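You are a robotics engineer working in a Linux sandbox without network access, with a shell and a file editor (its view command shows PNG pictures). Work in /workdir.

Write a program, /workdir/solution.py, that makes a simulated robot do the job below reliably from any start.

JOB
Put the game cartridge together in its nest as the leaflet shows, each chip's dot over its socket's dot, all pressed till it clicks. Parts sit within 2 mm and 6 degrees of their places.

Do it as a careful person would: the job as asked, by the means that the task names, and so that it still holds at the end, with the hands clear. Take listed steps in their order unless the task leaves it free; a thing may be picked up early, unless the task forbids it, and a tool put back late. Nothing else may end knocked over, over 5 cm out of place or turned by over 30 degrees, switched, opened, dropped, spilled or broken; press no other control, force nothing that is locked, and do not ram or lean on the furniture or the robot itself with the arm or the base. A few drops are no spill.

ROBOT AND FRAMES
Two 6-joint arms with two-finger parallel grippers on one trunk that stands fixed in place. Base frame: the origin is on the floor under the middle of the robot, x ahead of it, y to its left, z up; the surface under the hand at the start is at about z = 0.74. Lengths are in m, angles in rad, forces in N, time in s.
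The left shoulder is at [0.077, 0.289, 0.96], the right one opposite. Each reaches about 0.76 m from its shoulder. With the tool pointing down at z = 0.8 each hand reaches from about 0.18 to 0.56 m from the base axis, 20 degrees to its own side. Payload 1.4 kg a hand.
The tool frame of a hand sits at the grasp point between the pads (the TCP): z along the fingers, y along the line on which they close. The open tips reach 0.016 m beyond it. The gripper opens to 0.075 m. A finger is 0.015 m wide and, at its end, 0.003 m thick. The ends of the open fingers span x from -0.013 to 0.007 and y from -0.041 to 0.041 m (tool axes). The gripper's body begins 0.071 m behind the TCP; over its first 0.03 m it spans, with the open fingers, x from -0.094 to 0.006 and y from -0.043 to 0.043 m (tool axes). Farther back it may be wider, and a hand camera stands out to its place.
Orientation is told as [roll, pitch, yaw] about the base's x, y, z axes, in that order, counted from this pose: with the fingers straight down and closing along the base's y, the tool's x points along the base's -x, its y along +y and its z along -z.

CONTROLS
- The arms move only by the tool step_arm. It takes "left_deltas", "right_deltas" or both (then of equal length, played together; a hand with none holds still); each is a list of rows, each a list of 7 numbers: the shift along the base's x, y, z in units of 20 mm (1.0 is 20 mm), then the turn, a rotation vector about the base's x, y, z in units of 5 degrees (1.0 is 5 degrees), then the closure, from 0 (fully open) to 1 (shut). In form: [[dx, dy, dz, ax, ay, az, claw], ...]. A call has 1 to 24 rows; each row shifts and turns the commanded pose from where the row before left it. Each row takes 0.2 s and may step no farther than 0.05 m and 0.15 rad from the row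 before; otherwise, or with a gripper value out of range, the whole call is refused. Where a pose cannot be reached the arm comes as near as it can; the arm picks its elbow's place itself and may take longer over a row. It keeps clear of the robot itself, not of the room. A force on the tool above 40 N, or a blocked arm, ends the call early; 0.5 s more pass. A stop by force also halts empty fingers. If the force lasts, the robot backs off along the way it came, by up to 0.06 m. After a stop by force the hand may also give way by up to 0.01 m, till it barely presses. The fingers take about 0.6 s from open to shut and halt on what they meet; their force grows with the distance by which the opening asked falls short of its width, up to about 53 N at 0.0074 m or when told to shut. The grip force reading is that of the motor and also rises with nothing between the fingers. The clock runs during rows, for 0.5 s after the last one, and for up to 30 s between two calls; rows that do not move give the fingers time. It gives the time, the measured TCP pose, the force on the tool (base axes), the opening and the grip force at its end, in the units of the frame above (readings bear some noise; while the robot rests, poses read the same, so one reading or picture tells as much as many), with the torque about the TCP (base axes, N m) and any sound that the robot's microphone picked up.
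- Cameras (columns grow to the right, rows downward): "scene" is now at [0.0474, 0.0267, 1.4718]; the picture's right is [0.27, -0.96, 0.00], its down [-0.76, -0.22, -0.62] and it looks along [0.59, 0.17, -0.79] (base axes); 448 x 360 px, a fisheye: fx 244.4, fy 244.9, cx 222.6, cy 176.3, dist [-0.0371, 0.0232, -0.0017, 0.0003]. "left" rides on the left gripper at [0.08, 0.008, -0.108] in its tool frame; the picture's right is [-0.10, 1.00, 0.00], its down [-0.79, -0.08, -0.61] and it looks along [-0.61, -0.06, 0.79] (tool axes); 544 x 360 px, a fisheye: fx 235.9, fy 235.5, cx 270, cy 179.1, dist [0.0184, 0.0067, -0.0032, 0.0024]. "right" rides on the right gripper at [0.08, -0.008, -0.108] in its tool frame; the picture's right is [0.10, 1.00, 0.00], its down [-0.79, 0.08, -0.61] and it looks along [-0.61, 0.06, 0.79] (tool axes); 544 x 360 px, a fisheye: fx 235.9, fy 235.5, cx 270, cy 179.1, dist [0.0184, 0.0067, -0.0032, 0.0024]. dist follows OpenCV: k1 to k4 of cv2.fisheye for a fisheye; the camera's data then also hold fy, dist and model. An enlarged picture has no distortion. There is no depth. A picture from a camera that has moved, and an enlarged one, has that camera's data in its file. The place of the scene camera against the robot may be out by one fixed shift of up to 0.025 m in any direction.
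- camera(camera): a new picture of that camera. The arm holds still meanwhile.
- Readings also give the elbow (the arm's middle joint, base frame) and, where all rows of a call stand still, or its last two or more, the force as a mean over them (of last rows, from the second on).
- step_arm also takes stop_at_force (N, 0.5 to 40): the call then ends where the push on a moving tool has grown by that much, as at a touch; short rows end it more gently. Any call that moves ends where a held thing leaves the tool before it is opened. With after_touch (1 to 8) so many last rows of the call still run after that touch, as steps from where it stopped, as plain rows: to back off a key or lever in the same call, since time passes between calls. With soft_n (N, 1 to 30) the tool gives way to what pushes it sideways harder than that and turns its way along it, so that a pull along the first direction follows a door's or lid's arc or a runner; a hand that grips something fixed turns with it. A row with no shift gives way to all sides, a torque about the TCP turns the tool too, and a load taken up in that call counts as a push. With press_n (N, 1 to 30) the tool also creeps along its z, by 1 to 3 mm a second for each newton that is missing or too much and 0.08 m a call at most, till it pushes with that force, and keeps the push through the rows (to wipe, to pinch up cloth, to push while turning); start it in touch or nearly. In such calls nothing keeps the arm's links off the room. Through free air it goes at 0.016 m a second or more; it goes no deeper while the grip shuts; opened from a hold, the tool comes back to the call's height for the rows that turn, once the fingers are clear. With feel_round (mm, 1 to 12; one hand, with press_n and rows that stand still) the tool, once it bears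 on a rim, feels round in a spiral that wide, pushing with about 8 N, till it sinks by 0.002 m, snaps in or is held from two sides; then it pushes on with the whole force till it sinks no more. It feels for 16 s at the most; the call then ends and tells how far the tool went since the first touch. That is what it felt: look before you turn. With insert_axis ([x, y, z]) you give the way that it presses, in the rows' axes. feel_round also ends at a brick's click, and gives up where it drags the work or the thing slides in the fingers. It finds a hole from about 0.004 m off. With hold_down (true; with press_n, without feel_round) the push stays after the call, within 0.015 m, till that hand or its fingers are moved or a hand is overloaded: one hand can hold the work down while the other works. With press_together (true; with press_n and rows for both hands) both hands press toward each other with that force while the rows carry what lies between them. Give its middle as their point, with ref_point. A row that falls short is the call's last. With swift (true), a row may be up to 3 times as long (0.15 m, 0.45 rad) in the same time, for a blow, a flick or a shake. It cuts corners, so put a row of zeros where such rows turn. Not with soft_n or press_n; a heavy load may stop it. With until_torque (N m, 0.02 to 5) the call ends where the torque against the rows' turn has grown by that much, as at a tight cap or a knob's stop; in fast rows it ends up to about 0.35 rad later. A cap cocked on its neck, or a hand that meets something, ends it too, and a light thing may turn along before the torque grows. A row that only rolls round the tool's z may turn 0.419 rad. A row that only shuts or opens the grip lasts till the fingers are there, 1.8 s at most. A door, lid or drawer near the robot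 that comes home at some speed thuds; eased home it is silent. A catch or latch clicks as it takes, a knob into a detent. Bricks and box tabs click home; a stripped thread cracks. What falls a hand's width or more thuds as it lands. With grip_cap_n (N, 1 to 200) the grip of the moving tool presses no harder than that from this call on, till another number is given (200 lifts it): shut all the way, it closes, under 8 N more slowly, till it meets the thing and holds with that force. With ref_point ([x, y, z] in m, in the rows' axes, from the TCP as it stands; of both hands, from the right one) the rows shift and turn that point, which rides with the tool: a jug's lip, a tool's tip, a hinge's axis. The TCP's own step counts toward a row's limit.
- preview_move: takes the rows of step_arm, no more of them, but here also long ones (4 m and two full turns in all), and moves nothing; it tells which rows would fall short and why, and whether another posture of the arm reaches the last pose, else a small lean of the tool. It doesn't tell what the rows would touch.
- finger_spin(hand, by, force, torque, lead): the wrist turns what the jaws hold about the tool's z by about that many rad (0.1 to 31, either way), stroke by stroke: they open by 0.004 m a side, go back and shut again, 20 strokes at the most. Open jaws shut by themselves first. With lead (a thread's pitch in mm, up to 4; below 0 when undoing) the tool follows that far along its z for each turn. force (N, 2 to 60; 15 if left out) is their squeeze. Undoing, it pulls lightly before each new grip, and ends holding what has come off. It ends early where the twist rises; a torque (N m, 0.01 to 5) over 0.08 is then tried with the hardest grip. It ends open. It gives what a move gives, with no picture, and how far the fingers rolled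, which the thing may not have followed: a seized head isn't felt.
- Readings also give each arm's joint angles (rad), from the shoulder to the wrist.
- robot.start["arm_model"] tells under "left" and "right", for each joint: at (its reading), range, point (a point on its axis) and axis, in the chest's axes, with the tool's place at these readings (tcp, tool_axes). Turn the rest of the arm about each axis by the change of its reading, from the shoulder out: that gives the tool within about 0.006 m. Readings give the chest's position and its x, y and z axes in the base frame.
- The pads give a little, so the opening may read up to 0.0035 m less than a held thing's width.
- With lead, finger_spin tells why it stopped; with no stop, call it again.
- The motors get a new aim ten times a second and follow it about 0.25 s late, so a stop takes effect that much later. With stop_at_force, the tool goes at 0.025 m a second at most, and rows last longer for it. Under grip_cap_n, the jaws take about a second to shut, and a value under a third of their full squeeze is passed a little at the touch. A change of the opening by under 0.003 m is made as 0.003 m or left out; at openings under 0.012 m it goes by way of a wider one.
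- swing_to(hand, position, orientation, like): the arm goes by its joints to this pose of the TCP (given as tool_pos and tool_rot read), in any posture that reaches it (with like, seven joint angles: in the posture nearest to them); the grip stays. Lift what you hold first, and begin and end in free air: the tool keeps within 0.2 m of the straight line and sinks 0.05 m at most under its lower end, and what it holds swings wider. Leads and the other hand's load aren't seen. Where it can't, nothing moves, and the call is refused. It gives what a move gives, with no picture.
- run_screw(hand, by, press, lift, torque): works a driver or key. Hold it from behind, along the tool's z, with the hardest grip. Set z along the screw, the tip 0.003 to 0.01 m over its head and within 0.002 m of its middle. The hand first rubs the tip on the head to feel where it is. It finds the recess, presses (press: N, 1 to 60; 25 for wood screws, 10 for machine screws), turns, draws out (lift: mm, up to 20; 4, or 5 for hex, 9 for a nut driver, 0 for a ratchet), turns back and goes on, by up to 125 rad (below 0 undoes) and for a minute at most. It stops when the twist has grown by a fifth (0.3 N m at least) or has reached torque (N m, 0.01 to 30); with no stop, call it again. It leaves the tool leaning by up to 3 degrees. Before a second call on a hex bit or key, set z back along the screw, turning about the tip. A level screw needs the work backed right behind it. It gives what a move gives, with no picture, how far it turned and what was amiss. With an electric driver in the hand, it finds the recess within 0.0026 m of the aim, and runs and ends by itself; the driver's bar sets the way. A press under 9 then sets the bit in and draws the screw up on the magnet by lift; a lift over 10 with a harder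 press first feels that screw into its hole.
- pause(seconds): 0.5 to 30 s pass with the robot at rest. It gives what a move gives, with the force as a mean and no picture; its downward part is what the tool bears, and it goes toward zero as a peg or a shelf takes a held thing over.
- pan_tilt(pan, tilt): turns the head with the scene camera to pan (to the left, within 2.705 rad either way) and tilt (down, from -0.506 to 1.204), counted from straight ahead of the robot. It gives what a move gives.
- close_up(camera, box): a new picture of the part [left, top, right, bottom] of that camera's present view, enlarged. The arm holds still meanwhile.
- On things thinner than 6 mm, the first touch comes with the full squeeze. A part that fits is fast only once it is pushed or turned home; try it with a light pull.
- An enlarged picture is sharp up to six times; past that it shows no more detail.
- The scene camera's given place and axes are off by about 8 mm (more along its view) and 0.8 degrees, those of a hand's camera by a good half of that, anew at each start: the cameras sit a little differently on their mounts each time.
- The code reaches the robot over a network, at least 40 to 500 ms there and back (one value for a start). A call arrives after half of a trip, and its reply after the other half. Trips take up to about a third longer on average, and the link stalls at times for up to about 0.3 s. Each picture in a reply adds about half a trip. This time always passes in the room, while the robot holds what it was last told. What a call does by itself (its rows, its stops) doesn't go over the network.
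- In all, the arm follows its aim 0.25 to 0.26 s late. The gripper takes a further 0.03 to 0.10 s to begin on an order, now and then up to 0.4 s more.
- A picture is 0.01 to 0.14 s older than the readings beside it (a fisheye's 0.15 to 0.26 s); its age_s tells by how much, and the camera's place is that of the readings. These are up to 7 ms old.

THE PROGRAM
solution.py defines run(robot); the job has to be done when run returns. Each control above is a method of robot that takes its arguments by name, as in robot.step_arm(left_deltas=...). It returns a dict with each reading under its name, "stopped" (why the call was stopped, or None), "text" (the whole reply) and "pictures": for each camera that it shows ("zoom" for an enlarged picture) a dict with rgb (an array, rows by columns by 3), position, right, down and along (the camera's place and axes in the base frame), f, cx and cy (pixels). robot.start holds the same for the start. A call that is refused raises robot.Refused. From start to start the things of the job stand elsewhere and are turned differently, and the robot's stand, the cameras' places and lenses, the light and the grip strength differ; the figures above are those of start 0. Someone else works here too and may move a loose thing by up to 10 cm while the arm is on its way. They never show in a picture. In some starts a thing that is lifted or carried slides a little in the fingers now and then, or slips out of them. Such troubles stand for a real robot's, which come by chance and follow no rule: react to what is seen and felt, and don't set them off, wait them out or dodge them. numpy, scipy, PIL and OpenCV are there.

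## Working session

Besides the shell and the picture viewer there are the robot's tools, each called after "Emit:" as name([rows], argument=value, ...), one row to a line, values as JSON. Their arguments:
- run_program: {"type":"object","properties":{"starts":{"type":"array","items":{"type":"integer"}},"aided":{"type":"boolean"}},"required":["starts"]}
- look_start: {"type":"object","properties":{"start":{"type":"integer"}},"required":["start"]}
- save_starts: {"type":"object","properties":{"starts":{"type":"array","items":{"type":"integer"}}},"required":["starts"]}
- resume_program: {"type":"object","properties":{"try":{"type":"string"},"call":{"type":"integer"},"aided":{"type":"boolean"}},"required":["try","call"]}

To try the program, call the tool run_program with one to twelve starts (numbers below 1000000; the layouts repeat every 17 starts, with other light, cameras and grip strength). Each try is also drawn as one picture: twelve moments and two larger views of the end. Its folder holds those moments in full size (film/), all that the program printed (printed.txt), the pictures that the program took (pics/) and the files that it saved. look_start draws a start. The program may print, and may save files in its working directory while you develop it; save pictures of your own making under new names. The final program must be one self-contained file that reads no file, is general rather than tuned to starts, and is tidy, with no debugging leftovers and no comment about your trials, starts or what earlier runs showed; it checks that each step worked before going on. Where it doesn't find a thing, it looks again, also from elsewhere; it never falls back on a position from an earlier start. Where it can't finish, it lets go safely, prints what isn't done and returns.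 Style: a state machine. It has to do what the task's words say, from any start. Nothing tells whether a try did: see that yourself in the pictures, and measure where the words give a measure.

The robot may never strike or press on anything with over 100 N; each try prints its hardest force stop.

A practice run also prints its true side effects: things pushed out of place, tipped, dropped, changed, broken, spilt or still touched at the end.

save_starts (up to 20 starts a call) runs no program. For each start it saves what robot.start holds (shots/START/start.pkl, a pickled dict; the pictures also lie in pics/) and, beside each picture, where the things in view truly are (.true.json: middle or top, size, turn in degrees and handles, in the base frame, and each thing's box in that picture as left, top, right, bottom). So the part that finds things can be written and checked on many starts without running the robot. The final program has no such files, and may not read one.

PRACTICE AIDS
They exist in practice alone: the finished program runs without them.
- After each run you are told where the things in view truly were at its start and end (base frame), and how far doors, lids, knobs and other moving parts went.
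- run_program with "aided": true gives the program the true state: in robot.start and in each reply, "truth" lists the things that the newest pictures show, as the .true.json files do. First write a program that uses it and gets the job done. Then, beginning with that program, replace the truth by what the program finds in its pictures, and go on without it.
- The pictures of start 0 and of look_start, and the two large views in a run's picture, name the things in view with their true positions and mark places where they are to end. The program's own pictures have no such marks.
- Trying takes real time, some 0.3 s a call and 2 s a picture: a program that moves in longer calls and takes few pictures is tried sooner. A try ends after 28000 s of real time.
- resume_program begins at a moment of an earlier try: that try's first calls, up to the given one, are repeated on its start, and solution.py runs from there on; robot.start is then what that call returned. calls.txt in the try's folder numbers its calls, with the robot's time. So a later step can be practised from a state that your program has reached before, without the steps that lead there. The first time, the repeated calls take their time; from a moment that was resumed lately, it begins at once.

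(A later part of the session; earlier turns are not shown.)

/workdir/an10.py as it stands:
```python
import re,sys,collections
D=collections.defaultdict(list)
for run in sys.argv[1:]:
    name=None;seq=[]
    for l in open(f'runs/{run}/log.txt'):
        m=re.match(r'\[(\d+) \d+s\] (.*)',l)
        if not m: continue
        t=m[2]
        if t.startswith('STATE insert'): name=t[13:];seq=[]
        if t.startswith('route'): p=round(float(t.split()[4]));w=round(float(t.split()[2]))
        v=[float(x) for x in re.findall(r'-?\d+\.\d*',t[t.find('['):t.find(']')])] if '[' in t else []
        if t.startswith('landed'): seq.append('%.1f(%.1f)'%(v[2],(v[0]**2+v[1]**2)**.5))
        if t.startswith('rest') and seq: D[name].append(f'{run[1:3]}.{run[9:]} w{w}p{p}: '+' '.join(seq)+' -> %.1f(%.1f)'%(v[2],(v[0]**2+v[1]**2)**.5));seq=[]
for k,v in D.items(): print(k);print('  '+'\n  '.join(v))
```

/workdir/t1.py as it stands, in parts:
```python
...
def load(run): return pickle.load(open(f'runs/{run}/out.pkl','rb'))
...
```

Emit:
run_program(starts=[3,5,7,9,11,13])

```text
start 3: the program ran to its end; ended at 515 s after 413 calls; force stops 0; side effects: none; picture: runs/019_start3/film.png
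truly, at the start (base frame, m): cartridge board middle [0.495, 0.1, 0.763], turned 90.0 degrees; game chip middle [0.51, -0.165, 0.762], turned -90.0 degrees; save chip middle [0.44, -0.165, 0.762], turned 90.0 degrees; lock chip middle [0.37, -0.165, 0.762], turned 0.0 degrees; coin cell middle [0.475, -0.23, 0.759], turned -90.0 degrees; tin shield middle [0.405, -0.23, 0.759], turned -90.0 degrees; cartridge front shell middle [0.338, -0.052, 0.754], turned 149.0 degrees; teal job tray middle [0.425, -0.04, 0.767], turned -90.0 degrees; cartridge back shell middle [0.46, -0.04, 0.76], turned -90.0 degrees; white parts box inner wall middle [0.372, -0.75, 0.741], turned to 0.0 degrees (shut 90.0, open 0.0); white parts box right front ear middle [0.263, -0.799, 0.741], turned to -0.0 degrees (shut 90.0, open 0.0); white parts box wall top middle [0.372, -0.775, 0.741], turned to -0.0 degrees (shut 90.0, open 0.0); leaflet middle [0.68, -0.04, 0.873], turned -90.0 degrees; white parts box front wall middle [0.372, -0.801, 0.741], turned to -0.0 degrees (shut 90.0, open 0.0)
truly, at the end (base frame, m): cartridge board middle [0.459, -0.041, 0.763], turned -90.0 degrees; game chip middle [0.473, -0.033, 0.766], turned -90.0 degrees; save chip middle [0.446, -0.028, 0.766], turned -90.0 degrees; lock chip middle [0.446, -0.052, 0.766], turned -90.0 degrees; coin cell middle [0.472, -0.069, 0.764], turned -2.0 degrees; tin shield middle [0.445, -0.071, 0.764], turned -90.0 degrees; cartridge front shell middle [0.459, -0.04, 0.768], turned -90.0 degrees; white parts box inner wall middle [0.372, -0.75, 0.741], turned to 0.0 degrees (shut 90.0, open 0.0); white parts box wall top middle [0.372, -0.775, 0.741], turned to -0.0 degrees (shut 90.0, open 0.0); teal job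 tray middle [0.425, -0.04, 0.767], turned -90.0 degrees
truly, parts that move: white parts box inner wall turns from 90 (shut) to 0 (open) degrees: 0 at the start, 0 to 0 on the way, 0 at the end; white parts box right front ear turns from 90 (shut) to 0 (open) degrees: -0 at the start, -0 to -0 on the way, -0 at the end; white parts box wall top turns from 90 (shut) to 0 (open) degrees: -0 at the start, -0 to -0 on the way, -0 at the end; white parts box front wall turns from 90 (shut) to 0 (open) degrees: -0 at the start, -0 to -0 on the way, -0 at the end
The cartridge is together.

start 5: the program ran to its end; ended at 761 s after 535 calls; force stops 0; side effects: none; picture: runs/019_start5/film.png
truly, at the start (base frame, m): cartridge board middle [0.545, 0.15, 0.763], turned 90.0 degrees; game chip middle [0.56, -0.115, 0.762], turned -90.0 degrees; save chip middle [0.49, -0.115, 0.762], turned 90.0 degrees; lock chip middle [0.42, -0.115, 0.762], turned 0.0 degrees; coin cell middle [0.525, -0.18, 0.759], turned -90.0 degrees; tin shield middle [0.455, -0.18, 0.759], turned -90.0 degrees; cartridge front shell middle [0.413, 0.221, 0.754], turned -176.0 degrees; white parts box inner wall middle [0.422, -0.7, 0.741], turned to 0.0 degrees (shut 90.0, open 0.0); white parts box right front ear middle [0.313, -0.749, 0.741], turned to -0.0 degrees (shut 90.0, open 0.0); white parts box wall top middle [0.422, -0.725, 0.741], turned to -0.0 degrees (shut 90.0, open 0.0); white parts box front wall middle [0.422, -0.751, 0.741], turned to -0.0 degrees (shut 90.0, open 0.0)
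truly, at the end (base frame, m): cartridge board middle [0.511, 0.01, 0.763], turned -90.0 degrees; game chip middle [0.524, 0.018, 0.766], turned -90.0 degrees; save chip middle [0.497, 0.023, 0.766], turned -90.0 degrees; lock chip middle [0.498, -0.001, 0.766], turned -90.0 degrees; coin cell middle [0.523, -0.018, 0.764], turned 59.0 degrees; tin shield middle [0.496, -0.02, 0.764], turned 90.0 degrees; cartridge front shell middle [0.51, 0.01, 0.768], turned -90.0 degrees; white parts box inner wall middle [0.422, -0.7, 0.741], turned to 0.0 degrees (shut 90.0, open 0.0); white parts box right front ear middle [0.313, -0.749, 0.741], turned to -0.0 degrees (shut 90.0, open 0.0); white parts box wall top middle [0.422, -0.725, 0.741], turned to -0.0 degrees (shut 90.0, open 0.0)
truly, parts that move: white parts box inner wall turns from 90 (shut) to 0 (open) degrees: 0 at the start, 0 to 0 on the way, 0 at the end; white parts box right front ear turns from 90 (shut) to 0 (open) degrees: -0 at the start, -0 to -0 on the way, -0 at the end; white parts box wall top turns from 90 (shut) to 0 (open) degrees: -0 at the start, -0 to -0 on the way, -0 at the end; white parts box front wall turns from 90 (shut) to 0 (open) degrees: -0 at the start, -0 to -0 on the way, -0 at the end
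The cartridge is together.

start 7: the program ran to its end; ended at 466 s after 427 calls; force stops 0; side effects: none; picture: runs/019_start7/film.png
truly, at the start (base frame, m): cartridge board middle [0.395, 0.2, 0.763], turned 90.0 degrees; game chip middle [0.41, -0.065, 0.762], turned -90.0 degrees; save chip middle [0.34, -0.065, 0.762], turned 90.0 degrees; lock chip middle [0.27, -0.065, 0.762], turned 0.0 degrees; coin cell middle [0.375, -0.13, 0.759], turned -90.0 degrees; tin shield middle [0.305, -0.13, 0.759], turned -90.0 degrees; cartridge front shell middle [0.251, 0.067, 0.754], turned -6.0 degrees; cartridge back shell middle [0.36, 0.06, 0.76], turned -90.0 degrees; teal job tray middle [0.325, 0.06, 0.767], turned -90.0 degrees; white parts box inner wall middle [0.272, -0.65, 0.741], turned to 0.0 degrees (shut 90.0, open 0.0); leaflet middle [0.58, 0.06, 0.873], turned -90.0 degrees; white parts box wall top middle [0.272, -0.675, 0.741], turned to -0.0 degrees (shut 90.0, open 0.0); white parts box front wall middle [0.272, -0.701, 0.741], turned to -0.0 degrees (shut 90.0, open 0.0); white parts box right front ear middle [0.163, -0.699, 0.741], turned to -0.0 degrees (shut 90.0, open 0.0); white parts box left front ear middle [0.381, -0.699, 0.741], turned to -0.0 degrees (shut 90.0, open 0.0); white parts box middle [0.272, -0.8, 0.741], turned -180.0 degrees
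truly, at the end (base frame, m): cartridge board middle [0.36, 0.06, 0.763], turned -90.0 degrees; game chip middle [0.373, 0.068, 0.766], turned -90.0 degrees; save chip middle [0.346, 0.073, 0.766], turned -91.0 degrees; lock chip middle [0.347, 0.049, 0.766], turned -92.0 degrees; coin cell middle [0.373, 0.032, 0.764], turned -13.0 degrees; tin shield middle [0.346, 0.03, 0.764], turned -90.0 degrees; cartridge front shell middle [0.36, 0.06, 0.768], turned -90.0 degrees; white parts box inner wall middle [0.272, -0.65, 0.741], turned to 0.0 degrees (shut 90.0, open 0.0); white parts box wall top middle [0.272, -0.675, 0.741], turned to -0.0 degrees (shut 90.0, open 0.0); white parts box front wall middle [0.272, -0.701, 0.741], turned to -0.0 degrees (shut 90.0, open 0.0); white parts box left front ear middle [0.381, -0.699, 0.741], turned to -0.0 degrees (shut 90.0, open 0.0); white parts box right front ear middle [0.163, -0.699, 0.741], turned to -0.0 degrees (shut 90.0, open 0.0); teal job tray middle [0.325, 0.06, 0.767], turned -90.0 degrees; cartridge back shell middle [0.36, 0.06, 0.76], turned -90.0 degrees
truly, parts that move: white parts box inner wall turns from 90 (shut) to 0 (open) degrees: 0 at the start, 0 to 0 on the way, 0 at the end; white parts box wall top turns from 90 (shut) to 0 (open) degrees: -0 at the start, -0 to -0 on the way, -0 at the end; white parts box front wall turns from 90 (shut) to 0 (open) degrees: -0 at the start, -0 to -0 on the way, -0 at the end; white parts box right front ear turns from 90 (shut) to 0 (open) degrees: -0 at the start, -0 to -0 on the way, -0 at the end; white parts box left front ear turns from 90 (shut) to 0 (open) degrees: -0 at the start, -0 to -0 on the way, -0 at the end; white parts box right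 side turns from 90 (shut) to 0 (open) degrees: 0 at the start, 0 to 0 on the way, 0 at the end
The cartridge is together.

start 9: the program ran to its end; ended at 708 s after 608 calls; force stops 0; side effects: none; picture: runs/019_start9/film.png
truly, at the start (base frame, m): cartridge board middle [0.495, 0.2, 0.763], turned 90.0 degrees; game chip middle [0.51, -0.065, 0.762], turned -90.0 degrees; save chip middle [0.44, -0.065, 0.762], turned 90.0 degrees; lock chip middle [0.37, -0.065, 0.762], turned 0.0 degrees; coin cell middle [0.475, -0.13, 0.759], turned -90.0 degrees; tin shield middle [0.405, -0.13, 0.759], turned -90.0 degrees; cartridge front shell middle [0.309, 0.164, 0.754], turned 148.0 degrees; white parts box inner wall middle [0.372, -0.65, 0.741], turned to 0.0 degrees (shut 90.0, open 0.0); teal job tray middle [0.425, 0.06, 0.767], turned -90.0 degrees; cartridge back shell middle [0.46, 0.06, 0.76], turned -90.0 degrees; white parts box wall top middle [0.372, -0.675, 0.741], turned to -0.0 degrees (shut 90.0, open 0.0); white parts box right front ear middle [0.263, -0.698, 0.741], turned to -0.0 degrees (shut 90.0, open 0.0); white parts box front wall middle [0.372, -0.701, 0.741], turned to -0.0 degrees (shut 90.0, open 0.0); white parts box left front ear middle [0.481, -0.698, 0.741], turned to -0.0 degrees (shut 90.0, open 0.0); white parts box right side middle [0.263, -0.8, 0.741], turned to 0.0 degrees (shut 90.0, open 0.0); white parts box middle [0.372, -0.8, 0.741], turned -180.0 degrees
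truly, at the end (base frame, m): cartridge board middle [0.46, 0.06, 0.763], turned -90.0 degrees; game chip middle [0.474, 0.068, 0.766], turned -90.0 degrees; save chip middle [0.447, 0.073, 0.766], turned -90.0 degrees; lock chip middle [0.447, 0.049, 0.766], turned -91.0 degrees; coin cell middle [0.473, 0.032, 0.764], turned 57.0 degrees; tin shield middle [0.446, 0.03, 0.764], turned -89.0 degrees; cartridge front shell middle [0.46, 0.06, 0.768], turned -90.0 degrees; white parts box inner wall middle [0.372, -0.65, 0.741], turned to 0.0 degrees (shut 90.0, open 0.0); white parts box wall top middle [0.372, -0.675, 0.741], turned to -0.0 degrees (shut 90.0, open 0.0); white parts box right front ear middle [0.263, -0.698, 0.741], turned to -0.0 degrees (shut 90.0, open 0.0); white parts box front wall middle [0.372, -0.701, 0.741], turned to -0.0 degrees (shut 90.0, open 0.0); white parts box left front ear middle [0.481, -0.698, 0.741], turned to -0.0 degrees (shut 90.0, open 0.0); teal job tray middle [0.425, 0.06, 0.767], turned -90.0 degrees; cartridge back shell middle [0.46, 0.06, 0.76], turned -90.0 degrees
truly, parts that move: white parts box inner wall turns from 90 (shut) to 0 (open) degrees: 0 at the start, 0 to 0 on the way, 0 at the end; white parts box wall top turns from 90 (shut) to 0 (open) degrees: -0 at the start, -0 to -0 on the way, -0 at the end; white parts box right front ear turns from 90 (shut) to 0 (open) degrees: -0 at the start, -0 to -0 on the way, -0 at the end; white parts box front wall turns from 90 (shut) to 0 (open) degrees: -0 at the start, -0 to -0 on the way, -0 at the end; white parts box left front ear turns from 90 (shut) to 0 (open) degrees: -0 at the start, -0 to -0 on the way, -0 at the end; white parts box right side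 turns from 90 (shut) to 0 (open) degrees: 0 at the start, 0 to 0 on the way, 0 at the end
The cartridge is together.

start 11: the program ran to its end; ended at 698 s after 465 calls; force stops 2, the hardest at 40 N; side effects: none; picture: runs/019_start11/film.png
truly, at the start (base frame, m): cartridge board middle [0.495, 0.15, 0.763], turned 90.0 degrees; game chip middle [0.51, -0.115, 0.762], turned -90.0 degrees; save chip middle [0.44, -0.115, 0.762], turned 90.0 degrees; lock chip middle [0.37, -0.115, 0.762], turned 0.0 degrees; coin cell middle [0.475, -0.18, 0.759], turned -90.0 degrees; tin shield middle [0.405, -0.18, 0.759], turned -90.0 degrees; cartridge front shell middle [0.387, 0.0, 0.754], turned -90.0 degrees; teal job tray middle [0.425, 0.01, 0.767], turned -90.0 degrees; cartridge back shell middle [0.46, 0.01, 0.76], turned -90.0 degrees; leaflet middle [0.68, 0.01, 0.873], turned -90.0 degrees
truly, at the end (base frame, m): cartridge board middle [0.46, 0.011, 0.763], turned -90.0 degrees; game chip middle [0.473, 0.019, 0.766], turned -90.0 degrees; save chip middle [0.446, 0.024, 0.766], turned -89.0 degrees; lock chip middle [0.447, -0.001, 0.766], turned -90.0 degrees; coin cell middle [0.475, -0.172, 0.757], turned -77.0 degrees; tin shield middle [0.405, -0.18, 0.759], turned -90.0 degrees; cartridge front shell middle [0.387, 0.0, 0.754], turned -90.0 degrees; cartridge back shell middle [0.46, 0.01, 0.76], turned -90.0 degrees; teal job tray middle [0.425, 0.01, 0.767], turned -90.0 degrees; leaflet middle [0.68, 0.01, 0.873], turned -90.0 degrees; white parts box inner wall middle [0.372, -0.7, 0.741], turned to 0.0 degrees (shut 90.0, open 0.0); white parts box wall top middle [0.372, -0.725, 0.741], turned to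 -0.0 degrees (shut 90.0, open 0.0); white parts box right front ear middle [0.263, -0.749, 0.741], turned to -0.0 degrees (shut 90.0, open 0.0); white parts box front wall middle [0.372, -0.751, 0.741], turned to -0.0 degrees (shut 90.0, open 0.0)
truly, parts that move: white parts box inner wall turns from 90 (shut) to 0 (open) degrees: 0 at the start, 0 to 0 on the way, 0 at the end; white parts box wall top turns from 90 (shut) to 0 (open) degrees: -0 at the start, -0 to -0 on the way, -0 at the end; white parts box right front ear turns from 90 (shut) to 0 (open) degrees: -0 at the start, -0 to -0 on the way, -0 at the end; white parts box front wall turns from 90 (shut) to 0 (open) degrees: -0 at the start, -0 to -0 on the way, -0 at the end
Giving up on the coin cell: the arm did not get there.
Not in place: coin cell, tin shield, front shell.

start 13: the program ran to its end; ended at 688 s after 634 calls; force stops 0; side effects: none; picture: runs/019_start13/film.png
truly, at the start (base frame, m): cartridge board middle [0.545, 0.05, 0.763], turned 90.0 degrees; game chip middle [0.56, -0.215, 0.762], turned -90.0 degrees; save chip middle [0.49, -0.215, 0.762], turned 90.0 degrees; lock chip middle [0.42, -0.215, 0.762], turned 0.0 degrees; coin cell middle [0.525, -0.28, 0.759], turned -90.0 degrees; tin shield middle [0.455, -0.28, 0.759], turned -90.0 degrees; cartridge front shell middle [0.454, 0.128, 0.754], turned -90.0 degrees; teal job tray middle [0.475, -0.09, 0.767], turned -90.0 degrees; cartridge back shell middle [0.51, -0.09, 0.76], turned -90.0 degrees
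truly, at the end (base frame, m): cartridge board middle [0.509, -0.091, 0.763], turned -90.0 degrees; game chip middle [0.523, -0.083, 0.766], turned -90.0 degrees; save chip middle [0.496, -0.078, 0.766], turned -90.0 degrees; lock chip middle [0.496, -0.102, 0.766], turned -91.0 degrees; coin cell middle [0.522, -0.119, 0.764], turned -24.0 degrees; tin shield middle [0.495, -0.121, 0.764], turned 90.0 degrees; cartridge front shell middle [0.51, -0.09, 0.768], turned -90.0 degrees; teal job tray middle [0.475, -0.09, 0.767], turned -90.0 degrees; cartridge back shell middle [0.51, -0.09, 0.76], turned -90.0 degrees
The cartridge is together.
```

```bash
cd /workdir; cp solution.py sol019.py; cp -r src src019; cat lg.py; for s in 3 5 7 9 11 13; do echo == $s; grep -E "TROUBLE|SLID" runs/019_start$s/log.txt | cut -c1-170; done; python3 an10.py $(ls runs | grep -E '^019')
```

```text
import sys,re
run=sys.argv[1];lo,hi=(map(int,sys.argv[2].split(':')) if len(sys.argv)>2 else (0,9999));skip=sys.argv[3] if len(sys.argv)>3 else 'reg q|watch|steer|rel |STATE'
for l in open(f'runs/{run}/log.txt'):
    m=re.match(r'\[(\d+) \d+s\] (.*)',l)
    if m and lo<=int(m[1])<=hi and not re.search(skip+'|stops so far',l):
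        t=re.sub(r'-?\d+\.\d*',lambda x:('%.1f'%float(x[0])).replace('-0.0','0').replace('.0','') if abs(float(x[0]))>=1 else ('%.2f'%float(x[0])).replace('0.','.'),m[2])
        print(m[1],re.sub(r'\s+',' ',t).replace('[ ','[').replace(' ]',']')[:150])
== 3
[268 332s] SLID? 0.71 [0.94, 0.77, 0.73, 0.73] 1
[273 341s] SLID? 0.52 [0.74, 0.74, 0.74, 0.74] 0.94
[273 341s] SLID [ 0.52 -0.03 -0.13  0.03 -7.58  0.15]
== 5
[158 206s] SLID? 0.64 [0.62, 0.62, 0.64, 0.64] 1
[313 431s] SLID? 0.67 [0.71, 0.18, 0.18, 0.71] 1
[430 602s] SLID? 0.65 [1.0, 1.0, 1.0, 1.0] 1
[431 604s] TROUBLE the fingers did not take it well
== 7
[196 218s] SLID? 0.62 [0.48, 0.48, 0.29, 0.48] 0.83
[255 286s] SLID? 0.78 [0.83, 0.83, 0.83, 0.83] 1
[260 293s] SLID? 0.62 [0.74, 0.74, 0.74, 0.74] 0.83
[310 344s] SLID? 0.75 [0.83, 0.49, 0.83, 0.49] 0.98
== 9
[96 98s] TROUBLE the hand does not line up
[128 147s] TROUBLE the arm did not get there
[197 222s] SLID? 0.65 [0.62, 0.62, 0.67, 0.67] 1
[299 334s] SLID [ 0.85 -0.05  0.61 -0.01  0.04 -0.03]
[390 438s] SLID? 0.53 [0.53, 0.53, 0.53, 0.53] 1
[462 527s] SLID? 0.64 [0.62, 0.62, 0.6, 0.6] 0.8
[510 583s] TROUBLE the fingers did not take it well
[527 601s] SLID? 0.59 [1.0, 1.0, 0.77, 1.0] 1
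[576 667s] SLID? 0.44 [0.9, 0.9, 0.9, 0.43] 0.97
[576 667s] SLID [-0.81 -0.01  3.18 -0.   -2.36 -0.09]
[576 667s] TROUBLE it slid in the fingers
== 11
[40 62s] SLID? 0.52 [0.91, 0.91, 0.91, 0.91] 1
[43 67s] TROUBLE the arm did not get there
[55 88s] TROUBLE something lies where it was to be put down
[149 211s] SLID? 0.69 [0.7, 0.62, 0.74, 0.7] 1
[273 382s] TROUBLE the hand does not get over it
[290 406s] SLID? 0.27 [0.36, 0.36, 0.42, 0.42] 1
[291 408s] TROUBLE the fingers did not take it well
[310 435s] SLID? 0.72 [0.72, 0.72, 0.2, 0.2] 1
[376 524s] TROUBLE the arm did not get there
[378 527s] TROUBLE the arm did not get there
[383 540s] TROUBLE the arm did not get there
[388 552s] TROUBLE the arm did not get there
[393 566s] TROUBLE the arm did not get there
[398 578s] TROUBLE the arm did not get there
[403 593s] TROUBLE the arm did not get there
[418 610s] TROUBLE the hand does not get over it
[420 614s] TROUBLE the arm did not get there
[443 642s] SLID? 0.71 [0.69, 0.69, 0.92, 0.92] 1
[448 649s] TROUBLE the arm did not get there
[450 660s] TROUBLE the arm did not get there
[452 671s] TROUBLE the arm did not get there
[454 681s] TROUBLE the arm did not get there
[456 684s] TROUBLE the arm did not get there
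== 13
[44 58s] SLID? 0.77 [0.9, 0.9, 0.44, 0.9] 1
[409 434s] TROUBLE the fingers do not get round it
[427 454s] SLID? 0.79 [0.8, 0.8, 0.8, 0.8] 1
[428 456s] TROUBLE the fingers did not take it well
[447 475s] SLID? 0.8 [0.78, 0.78, 0.77, 0.77] 1
[512 551s] SLID? 0.6 [1.0, 1.0, 0.03, 0.97] 1.0
[512 551s] SLID [-0.09  0.   -0.76  0.04 -2.57 -0.02]
[515 554s] SLID? 0.5 [0.97, 0.97, 0.97, 0.97] 1.0
[515 554s] SLID [-0.07 -0.   -0.74  0.02 -2.84  0.2 ]
[517 555s] SLID? 0.5 [0.88, 0.93, 0.88, 0.93] 0.97
[517 555s] SLID [ 0.06  0.02  1.65 -0.08  5.48  0.59]
board
  19.11 w51p10: 2.1(0.5) -> 0.3(0.4)
  19.13 w51p0: 2.9(0.3) -> 0.5(0.4)
  19.3 w51p15: 3.6(0.2) -> 0.3(0.7)
  19.5 w51p-10: 4.1(0.6) -> 0.5(0.1)
  19.7 w51p0: 3.9(0.5) -> 0.3(0.3)
  19.9 w51p-10: 4.4(0.4) -> 0.2(0.2)
game chip
  19.11 w40p15: 1.4(0.1) -> 1.5(0.3)
  19.13 w16p-5: 2.1(0.8) -> 1.7(0.2)
  19.3 w16p5: 0.6(0.6) -> 1.2(0.3)
  19.5 w40p30: 1.5(0.3) -> 1.4(0.3)
  19.7 w40p0: 1.3(0.5) -> 1.8(0.3)
  19.9 w40p25: 2.3(0.3) 4.0(0.3) 0.9(0.8) -> 1.5(0.1)
save chip
  19.11 w16p5: 1.4(0.5) -> 1.3(0.2)
  19.13 w16p0: 1.9(0.4) -> 1.7(0.2)
  19.3 w16p0: 1.3(0.3) -> 1.3(0.3)
  19.5 w16p15: 0.8(0.4) -> 1.3(0.3)
  19.7 w30p-10: 1.2(0.2) -> 2.4(0.1)
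  19.9 w16p0: 1.3(0.2) -> 1.1(0.2)
lock chip
  19.11 w20p25: 1.6(0.8) -> 1.2(0.4)
  19.13 w20p0: 0.5(0.8) -> 1.2(0.3)
  19.3 w20p-15: 1.3(0.5) -> 1.6(0.4)
  19.5 w20p25: 0.8(0.6) -> 1.2(0.2)
  19.7 w20p0: 1.2(0.5) -> 1.8(0.3)
  19.9 w20p5: 1.5(0.5) -> 0.9(0.3)
coin cell
  19.13 w20p0: 1.9(0.1) -> 1.7(0.3)
  19.3 w20p0: 2.0(1.0) -> 1.7(0.2)
  19.5 w20p-20: 1.8(0.5) -> 1.5(0.3)
  19.7 w20p0: 2.1(0.6) -> 1.6(0.3)
  19.9 w20p15: 5.0(0.8) 2.6(0.5) -> 1.2(0.2)
tin shield
  19.13 w18p0: 2.2(0.4) -> 1.3(0.2)
  19.3 w18p0: 1.2(0.9) -> 0.9(0.2)
  19.5 w18p20: 0.8(0.3) -> 0.9(0.6)
  19.7 w18p0: 0.9(0.3) -> 1.1(0.1)
  19.9 w18p10: 2.2(0.2) -> 1.0(0.1)
front shell
  19.13 w58p30: 2.4(0.6) -> 1.6(0.4)
  19.3 w58p0: 2.0(0.3) -> 2.0(0.3)
  19.5 w58p-15: 2.9(0.5) -> 2.1(0.6)
  19.7 w58p0: 1.8(0.3) -> 1.7(0.3)
  19.9 w58p-12: 2.3(0.2) -> 1.7(0.3)
```

```bash
cd /workdir && python3 lg.py 019_start11 20:60 'reg q|watch|rel ' ; python3 lg.py 019_start11 255:460 'reg q|watch|rel |STATE' | cut -c1-140
```

```text
20 steer [1.8 3.5 -11.8 .10 .51 .57] 4.5
22 steer [2.8 -1.8 -3.6 -1.7 -2.5 -.02] 2.7
25 steer [2.2 -.08 .06 -1.2 -2.1 .49] 1.8
28 steer [1.9 -.07 .24 -1.2 -2 .08] 1.6
30 steer [1.8 .02 -.17 -1.7 -2.8 .03] 1.8
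32 steer [4.3 .54 .63 -.20 -.76 .40] 3.1
34 steer [.30 .26 -1.1 -.18 -.61 .12] 1.9
36 steer [-.81 -3.6 -.19 -1.5 -.47 -.60] 2.2
38 steer [.19 .09 .21 -1 .10 -.44] .59
39 closed 48.7 [-.19 -.09 -.21 1 -.10 .44] [-.20 -.08 .20 .00 -.00 -.00]
40 SLID? .52 [.91, .91, .91, .91] 1
40 grasp .91 [-.68 -1.3 1.4 -4.8 -2.3 -1.3] [.25 1.2 -1.4 5.8 2.2 1.8]
42 STATE carry board
43 TROUBLE the arm did not get there
43 STATE plan board
43 route left 48.7 90.1 -4.9 False [-75 140 .00] -90.9
43 STATE carry board
47 STATE set_down board
55 set [-3.4 2.1 11.6 .70 .66 .08]
55 TROUBLE something lies where it was to be put down
55 STATE plan board
55 route left 48.7 -90.8 -4.8 False [-75 140 .00] -60.9
55 STATE carry board
58 STATE set_down board
255 seek 12 .85 [-89.9 -124.9 10.2 179.9 .00]
255 route left 20.1 -.09 10 True [-12.5 -11.4 14.1] -90
262 steer [-.43 -3 4.7 -.28 -.48 -.20] 2.5
264 steer [-2.1 1.4 -2.8 .66 -.15 -.12] 1.7
267 steer [3.3 -3.9 4.4 -.31 -1.3 -.20] 3.5
270 steer [-2.5 1.4 -3.4 .75 -.17 .01] 2
273 steer [2.5 -3.2 4.5 -.15 -1.2 -.55] 2.9
273 TROUBLE the hand does not get over it
277 seek 12 .85 [-90.2 -125.5 10.2 -178 .00]
277 route left 20.1 2 5 True [-12.5 -11.4 14.1] -90
281 steer [-1.7 -.68 -1.3 .05 .36 -.16] 1
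283 steer [-1.6 2.4 -6.9 1.1 .36 .16] 3
286 steer [.32 -.27 .50 .25 -.31 .86] .44
288 steer [.65 -1.1 .37 -.17 -.35 .03] .97
289 closed 19.2 [-.65 1.1 -.37 .17 .35 -.03] [1.8 -1.6 -1 -.30 -.47 .33]
290 SLID? .27 [.36, .36, .42, .42] 1
290 grasp .42 [.22 .01 -3.5 .01 .03 -.32] [.92 -.67 1.9 -.17 -.13 .55]
291 TROUBLE the fingers did not take it well
295 seek 12 .85 [-89 -126.2 10.2 -177.8 .00]
295 route left 20.1 2.2 25 True [-12.5 -11.4 14.1] -90
299 steer [-1 2.3 -5.8 .54 .39 -.12] 2.5
302 steer [-.06 1.1 -1.7 .18 .11 .18] .92
304 steer [.68 .17 -1.2 .10 -.03 .06] 1.7
306 steer [1.4 .48 -.34 1 -1.4 .01] 1.2
308 steer [.96 .25 -.47 .94 -1.3 -.12] 1.1
309 closed 19.2 [-.96 -.25 .47 -.94 1.3 .12] [.94 .25 .04 .13 -.22 .01]
310 SLID? .72 [.72, .72, .20, .20] 1
310 grasp .72 [-.72 -.00 .47 .39 .96 -.19] [.52 -.10 .13 -1.2 .20 .37]
320 steer [3.1 -2.5 .37 -.30 -.76 .01] 8.6
323 steer [-1.4 .64 -.63 .22 .03 -.49] 3
326 steer [-.71 .12 -.56 .34 -.43 -2.1] 1.5
328 steer [-.07 .32 -.65 .23 -.76 -2.8] 1.4
331 steer [-.48 .36 -.75 .14 -.56 -2.4] 1.3
334 steer [-.54 .43 -.85 .13 -.56 -2.4] 1.4
337 steer [-.31 .52 -1 .16 -.77 -2.9] 1.5
340 steer [-.47 .55 -1.1 .19 -.67 -2.8] 1.5
342 landed [-.38 -.65 1.6 -.17 .83 2.6] 1.4 4.3
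344 let go 10.2
346 back 380 845 [.04 -.12 .38]
346 rest .80 [-.40 .01 1.2 .02 .94 .66] False
351 steer [-.34 -.50 3.9 -.14 -.34 .09] 2.1
353 steer [-2.6 2.4 -5.9 .47 .25 -.85] 2.7
355 steer [.35 -.08 -2.5 -.16 -.04 -2.9] 1.7
357 steer [2.2 -2.2 2.5 -.48 -1.3 1.6] 2.4
360 steer [-3 3 -3.3 .61 -.04 1] 3.2
362 steer [1.2 -.69 1.9 -.21 -1 1] 1.1
365 TEXT heard: snap
365 bore 16 [3.4, -2.6, 15.8]
368 back 244 908 [-.21 .23 .23]
368 rest .81 [-.10 -.03 .15 -.41 .21 -.04] True
370 STOPPED stopped in row 4 (left hand): the force on the tool passed its limit at 40 N (the readings are from after the stop); the command
371 STOPPED stopped in row 3 (left hand): the force on the tool passed its limit at 40 N (the readings are from after the stop); the command
374 seek 12 .95 [15.2 -190.2 9 24 .00]
374 route right 19.6 24 10 True [13.2 -27.5 14.3] 90.2
376 TROUBLE the arm did not get there
378 TROUBLE the arm did not get there
381 seek 12 1 [15 -190.1 9 9.2 .00]
381 route right 19.6 39.1 10 True [13.2 -27.5 14.3] 90.2
383 TROUBLE the arm did not get there
386 seek 12 1 [15.1 -190.1 9 21.4 .00]
386 route right 19.6 51.5 10 True [13.2 -27.5 14.3] 90.2
388 TROUBLE the arm did not get there
391 seek 12 1 [15.1 -190 9 26.7 .00]
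391 route right 19.6 86.7 10 True [13.2 -27.5 14.3] 90.2
393 TROUBLE the arm did not get there
396 seek 12 1 [15.1 -190 9 9.5 .00]
396 route right 19.6 69.5 10 True [13.2 -27.5 14.3] 90.2
398 TROUBLE the arm did not get there
401 seek 12 1 [15.1 -190 9 20.4 .00]
401 route right 19.6 110.4 10 True [13.2 -27.5 14.3] 90.2
403 TROUBLE the arm did not get there
406 seek 12 1 [15.1 -190 9 27.1 .00]
406 route right 19.6 -92.9 10 True [13.2 -27.5 14.3] 90.2
410 steer [-.04 -8.9 -33 -3.6 -.26 -3] 12
412 steer [-8.2 -13.6 -28.5 -3.4 .11 -3.5] 13
414 steer [-11.6 -13.2 -27.3 -3.3 2.3 -2.6] 13.8
416 steer [-12.1 -10 -30.5 -1.4 .89 -2.8] 13.9
418 steer [-15.2 -11.1 -26.6 -1.8 3.2 -1.9] 14.6
418 TROUBLE the hand does not get over it
420 TROUBLE the arm did not get there
423 seek 12 .95 [15.1 -189.9 9 9.1 .00]
423 route right 19.6 -50.9 10 True [13.2 -27.5 14.3] 90.2
427 steer [-4 .58 -5.5 -.27 .80 .31] 3
429 steer [-1.5 -.08 -2 -.56 .05 -.44] 1.2
432 steer [-.35 -.20 -2 -.47 -.11 -.02] .75
434 steer [-.86 -.07 -1.7 -.35 .46 -.08] 3.2
437 steer [.48 .01 .70 -.44 .37 .25] 1.4
439 steer [1.2 -2.4 .51 -1.7 .13 .37] 2.3
441 steer [.41 .36 .32 -2.1 -.00 .87] 1.1
442 closed 18.5 [-.41 -.36 -.32 2.1 .00 -.87] [.10 -.20 -.10 .00 -.00 -.11]
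443 SLID? .71 [.69, .69, .92, .92] 1
443 grasp .92 [-.03 .19 -.47 2.5 1.7 .20] [-.27 -.71 .02 -.43 -1.7 -1.1]
448 TROUBLE the arm did not get there
448 route right 18.5 -51.8 6.9 False [-75 70 .00] .14
450 TROUBLE the arm did not get there
450 route right 18.5 -51.8 6.9 False [-75 70 .00] 120.1
452 TROUBLE the arm did not get there
452 route right 18.5 -51.8 6.9 False [-75 70 .00] 150.1
454 TROUBLE the arm did not get there
456 TROUBLE the arm did not get there
458 let go 10.2
```

View /workdir/runs/019_start11/film.png

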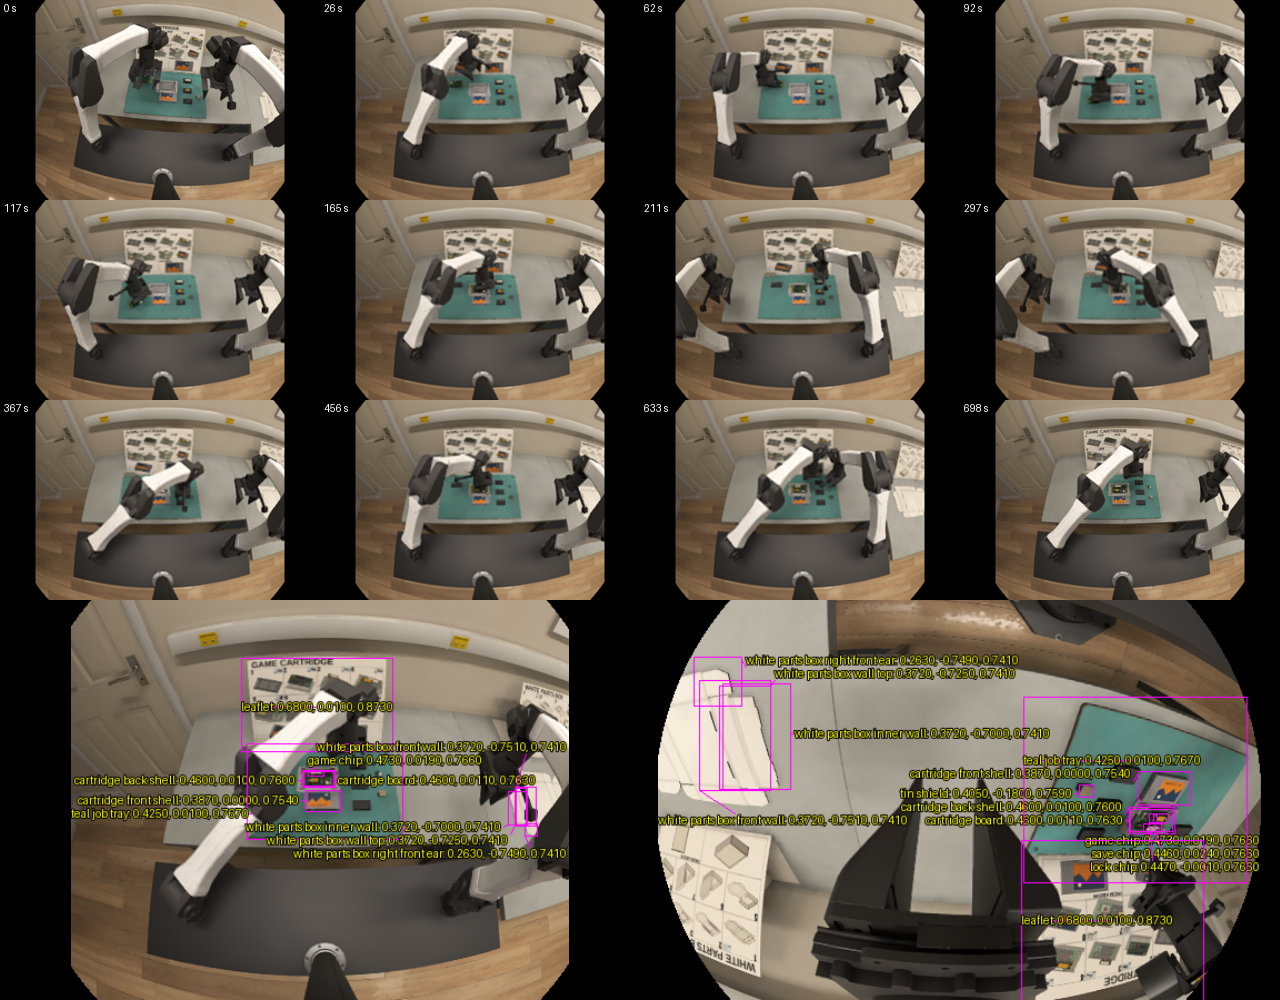

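```bash
cd /workdir && cat dev.py | head -80; grep -E "^\[(36[6-9]|37[0-8]|4[1-3]) " runs/019_start11/log.txt | cut -c1-420; sed -n '368,380p' runs/019_start11/calls.txt | cut -c1-250
```

```text
import pickle, time
np.set_printoptions(precision=2,suppress=True,linewidth=220)
VIEWS=[];STATE=dict(n=0,t=0,draw=None)
U=np.array([1,1,1,57.3,57.3,57.3]);LOG=[]
def note(*a):
    LOG.append(' '.join([f"[{STATE['n']} {STATE['t']:.0f}s]"]+[str(round(float(x),2) if isinstance(x,(float,np.floating)) else x) for x in a]))
    if STATE['draw']: print(LOG[-1][:300])
    if not STATE['draw']: open('log.txt','a').write(LOG[-1]+'\n')
class Recorder:
    def __init__(s,robot): s._r=robot;s.start=robot.start;s.Refused=robot.Refused;s.log=[]
    def __getattr__(s,m):
        def call(**k):
            r=getattr(s._r,m)(**k);STATE['n']+=1;STATE['t']=r.get('time_s',STATE['t'])
            s.log.append((m,k,{**r,'pictures':{c:{a:b for a,b in p.items() if a!='rgb'} for c,p in r.get('pictures',{}).items()}}))
            if r.get('stopped'): note('STOPPED',r['stopped'])
            if m=='step_arm':
                for l in r['text'].splitlines():
                    if not l.startswith(('stop','time_s','left','right','chest','head ')): note('TEXT',l[:400])
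            return r
        return call
    def save(s):
        if not STATE['draw']: pickle.dump(dict(start=s.start,log=s.log),open('rec.pkl','wb'))
_reg=Bench.register
def _register(self,view,centre,doubt):
    c0=view.camera.copy();fit=_reg(self,view,centre,doubt)
    m=np.r_[carry(inverse(fit.motion),centre)-centre,-rotation_vector(fit.motion[:3,:3])/DEG]
    note('  reg q',fit.quality,fit.seen,m,'sd',np.sqrt(np.diag(doubt))[:3].round(1));STATE['view']=view
    if STATE['draw']: STATE['draw'](self,view)
    return fit
Bench.register=_register
_refit=Bench.refit
def _refit2(self,view,*a,**k):
    q=_refit(self,view,*a,**k)
    if STATE['draw']: STATE['draw'](self,view)
    return q
Bench.refit=_refit2
_seat=Bench.lies_in_seat
def _seat2(self,view,*a):
    q=_seat(self,view,*a)
    if STATE['draw']: STATE['draw'](self,view)
    return q
Bench.lies_in_seat=_seat2
_near=Bench.find_near
def _near2(self,view,part,*a):
    f=_near(self,view,part,*a)
    if STATE['draw'] and f[0] is not None:
        o=part.pose;part.pose=f[0];STATE['draw'](self,view);part.pose=o
    return f
Bench.find_near=_near2
_watch=Hands.watch
def _watch2(self,*a,**k):
    v=_watch(self,*a,**k)
    if STATE['draw']: STATE['draw'](self.bench,v)
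    return v
Hands.watch=_watch2
def run(robot):
    rec=Recorder(robot)
    try: Job(rec).run()
    finally: rec.save()
[42 64s]   reg q 0.25 20 [ 2.97  3.29  3.44  0.18 -0.53  0.44] sd [1.2 1.1 1.2]
[42 64s] watch 0.91 [-0.03 -0.02  0.04 -0.17 -0.07 -0.01]
[42 64s] STATE carry board
[43 67s] TROUBLE the arm did not get there
[43 67s] STATE plan board
[43 67s] route left 48.7 90.09 -4.94 False [-75. 140.   0.] -90.93
[43 67s] STATE carry board
[367 508s] STATE inspect lock chip
[368 508s]   reg q 0.72 1504 [ 0.28 -1.13 -2.24 -0.09  0.09 -0.18] sd [1.1 1.2 1.3]
[368 508s] back 244 908 [-0.21  0.23  0.23]
[368 508s] rest 0.81 [-0.1  -0.03  0.15 -0.41  0.21 -0.04] True
[368 508s] STATE next_part lock chip
[368 508s] STATE locate coin cell
[370 514s] STOPPED stopped in row 4 (left hand): the force on the tool passed its limit at 40 N (the readings are from after the stop); the commanded pose is now the measured one
[371 515s] STOPPED stopped in row 3 (left hand): the force on the tool passed its limit at 40 N (the readings are from after the stop); the commanded pose is now the measured one
[373 519s]   reg q 0.93 479 [ 1.14 -5.17 -1.71 -0.22 -0.38 -0.24] sd [4.4 4.9 4.9]
[374 519s]   reg q 0.98 161 [ 0.43 -0.02  0.21  0.13 -0.22 -0.01] sd [0.8 0.8 0.9]
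[374 519s] seek 12 0.95 [  15.19 -190.2     9.     24.      0.  ]
[374 519s] STATE plan coin cell
[374 519s] route right 19.6 24.0 10.0 True [ 13.19 -27.53  14.32] 90.22
[374 519s] STATE pick coin cell
[376 524s] TROUBLE the arm did not get there
[376 524s] STATE locate coin cell
[378 527s] TROUBLE the arm did not get there
[378 527s] STATE locate coin cell
368 508.7 s close_up
369 511.9 s step_arm
370 513.5 s step_arm
371 515.0 s step_arm
372 518.6 s step_arm
373 519.0 s close_up
374 519.7 s close_up
375 522.9 s step_arm
376 524.2 s step_arm
377 525.9 s step_arm
378 527.1 s step_arm
379 530.5 s step_arm
380 530.8 s close_up
```

```bash
cd /workdir && cat > rr.py <<'EOF'
import pickle,sys,numpy as np
np.set_printoptions(precision=3,suppress=True,linewidth=200)
R=pickle.load(open(f'runs/{sys.argv[1]}/rec.pkl','rb'))
for i in eval('np.r_['+sys.argv[2]+']'):
    m,k,r=R['log'][i-1]
    if m!='step_arm': continue
    s='left' if 'left_deltas' in k else 'right'
    d=np.array(k[s+'_deltas'])
    print(i,s,len(d),'sum',d[:,:3].sum(0)*20,d[:,3:6].sum(0)*5,'\n   pos',r[s+'_tool_pos'],r[s+'_tool_rot'],'q',r[s+'_joint angles'],'F',r[s+'_wrist_force'],'elbow',r[s+'_elbow'],'\n  ',r['text'].splitlines()[0][:330])
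    if len(sys.argv)>3: print(d[:,:6]*[20,20,20,5,5,5])
EOF
python3 rr.py 019_start11 366:373 1;  python3 rr.py 019_start11 41:44,376
```

```text
366 left 4 sum [ 25.565 -13.904  49.643] [-2.924 -6.625  0.249] 
   pos [0.4376, -0.025, 0.7923] [0.059, -0.12, -1.576] q [0.759, 1.063, 0.0, 0.958, 0.995, 1.524, -0.81] F [-4.1, 3.7, 0.4] elbow [0.242, 0.1278, 1.088] 
   time_s: 506.5
[[13.285 -7.429 24.317 -1.46  -3.314  0.088]
 [12.28  -6.475 25.326 -1.464 -3.311  0.161]
 [ 0.     0.     0.     0.     0.     0.   ]
 [ 0.     0.     0.     0.     0.     0.   ]]
367 left 5 sum [ 4.251 -2.048 37.227] [-0.918 -1.607  0.06 ] 
   pos [0.4383, -0.0241, 0.8067] [0.059, -0.117, -1.574] q [0.757, 1.051, 0.0, 0.923, 1.044, 1.525, -0.812] F [0.6, 0.5, -1.1] elbow [0.2412, 0.1291, 1.0911] 
   time_s: 508.4
[[ 6.058 -3.759 28.705 -1.509 -2.231  0.06 ]
 [-0.183  0.173  7.885  0.     0.     0.   ]
 [-1.607  1.522 -1.339  0.591  0.624 -0.   ]
 [-0.017  0.016  1.977 -0.    -0.    -0.   ]
 [ 0.     0.     0.     0.     0.     0.   ]]
369 left 8 sum [-1.426  2.914 48.964] [2.286 2.241 0.118] 
   pos [0.4808, -0.0632, 0.8917] [0.223, -0.265, -1.607] q [0.756, 1.1, 0.0, 0.513, 1.185, 1.524, -0.813] F [-7.3, 7.6, -3.3] elbow [0.246, 0.1249, 1.08] 
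   time_s: 511.9
[[  0.619   0.984  -0.941   0.147  -0.024   0.118]
 [ -0.141   0.133  14.986  -0.     -0.     -0.   ]
 [ -0.039   0.037  15.061  -0.     -0.001  -0.   ]
 [ -4.126   3.896 -10.954   2.14    2.266  -0.   ]
 [  0.908  -0.857  15.273  -0.     -0.     -0.   ]
 [  0.942  -0.889  11.613   0.      0.      0.   ]
 [  0.413  -0.39    3.927  -0.     -0.     -0.   ]
 [  0.      0.      0.      0.      0.      0.   ]]
370 left 18 sum [-162.215  415.358   64.091] [-13.418   3.385  88.774] 
   pos [0.4866, -0.0535, 0.8648] [0.202, -0.241, -1.573] q [0.738, 1.124, 0.0, 0.567, 1.14, 1.532, -0.805] F [0.8, 0.1, -1.9] elbow [0.2509, 0.1259, 1.074] 
   time_s: 513.5
[[ 23.466 -18.096  18.339  -5.274  -5.99    0.533]
 [ 22.689 -17.047  22.836  -5.282  -5.982   0.565]
 [ 17.369  40.611   3.024   0.101   1.094   6.206]
 [ 11.678  42.408  -4.825   0.553   1.768   6.22 ]
 [  7.02   42.675   2.96   -0.006   1.052   6.233]
 [  1.681  42.735   2.836  -0.065   1.035   6.241]
 [ -3.659  42.104   2.706  -0.122   1.015   6.248]
 [ -8.917  40.78    2.568  -0.177   0.993   6.255]
 [-14.013  38.774   2.42   -0.228   0.968   6.262]
 [-18.871  36.103   2.26   -0.277   0.941   6.269]
 [-23.42   32.79    2.084  -0.323   0.913   6.275]
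 [-27.602  28.865   1.888  -0.367   0.883   6.28 ]
 [-31.369  24.357   1.665  -0.408   0.852   6.286]
 [-40.843  18.137   1.295  -0.637   2.277   6.294]
 [-37.477  13.187   1.205  -0.436   0.797   6.302]
 [-29.746   5.849   0.662  -0.35    0.578   4.729]
 [-10.203   1.124   0.167  -0.121   0.189   1.577]
 [  0.      0.      0.      0.      0.      0.   ]]
371 left 3 sum [ -7.732 -15.33   43.65 ] [-2.869 -2.16  -2.855] 
   pos [0.4742, -0.0602, 0.8762] [0.199, -0.244, -1.607] q [0.759, 1.08, 0.0, 0.607, 1.143, 1.524, -0.817] F [1.8, -1.1, 0.2] elbow [0.243, 0.1259, 1.085] 
   time_s: 515.0
[[-3.414 -8.044 21.813 -1.434 -1.08  -1.423]
 [-4.318 -7.286 21.837 -1.435 -1.08  -1.432]
 [ 0.     0.     0.     0.     0.     0.   ]]
372 right 14 sum [ 220.265  218.789 -108.837] [-0.108 -3.22   0.398] 
   pos [0.4907, -0.1856, 0.8415] [0.002, -0.078, -0.012] q [0.243, 0.869, 0.0, 1.124, 1.072, 1.588, 0.253] F [-6.1, -2.0, -0.6] elbow [0.2751, -0.247, 1.1299] 
   time_s: 518.6
[[10.018 -5.253 -4.381 -1.373  0.426  0.518]
 [19.896 20.603 -9.479 -0.218 -0.38  -0.018]
 [19.972 20.469 -8.34  -0.23  -0.683 -0.019]
 [19.739 20.411 -9.566 -0.106 -0.424 -0.019]
 [19.663 20.312 -9.619 -0.06  -0.437 -0.019]
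 [19.601 20.214 -9.661 -0.014 -0.446 -0.019]
 [19.551 20.122 -9.694  0.033 -0.451 -0.018]
 [19.511 20.034 -9.72   0.08  -0.452 -0.018]
 [14.927 19.279 -9.161 -0.032  0.626 -0.017]
 [19.472 19.704 -9.795  0.134 -0.45  -0.018]
 [19.445 19.652 -9.809  0.186 -0.441 -0.017]
 [13.649 18.354 -7.163  1.428 -0.012  0.066]
 [ 4.822  4.888 -2.449  0.061 -0.096 -0.004]
 [ 0.     0.     0.     0.     0.     0.   ]]
41 left 5 sum [ 5.775  1.235 26.249] [-0.079 -1.152 -0.19 ] 
   pos [0.4918, 0.1444, 0.8022] [-0.131, 0.159, 1.578] q [0.208, 0.703, 0.0, 1.651, 0.623, 1.445, 1.806] F [-0.1, 0.3, -3.3] elbow [0.2469, 0.261, 1.1607] 
   time_s: 64.5
43 left 4 sum [-2.037  1.16   9.787] [ 0.108  0.604 -0.029] 
   pos [0.4921, 0.1444, 0.8164] [-0.126, 0.157, 1.58] q [0.208, 0.681, 0.0, 1.625, 0.679, 1.445, 1.806] F [-0.6, -0.3, -2.4] elbow [0.2422, 0.262, 1.165] 
   time_s: 66.7
376 right 2 sum [ 0.971 -4.691 -3.789] [-0.748  0.794 -2.221] 
   pos [0.4907, -0.1869, 0.8407] [0.0, -0.082, -0.002] q [0.241, 0.866, 0.0, 1.133, 1.063, 1.59, 0.241] F [-0.3, 0.2, -0.3] elbow [0.2751, -0.2469, 1.1311] 
   time_s: 524.2
```

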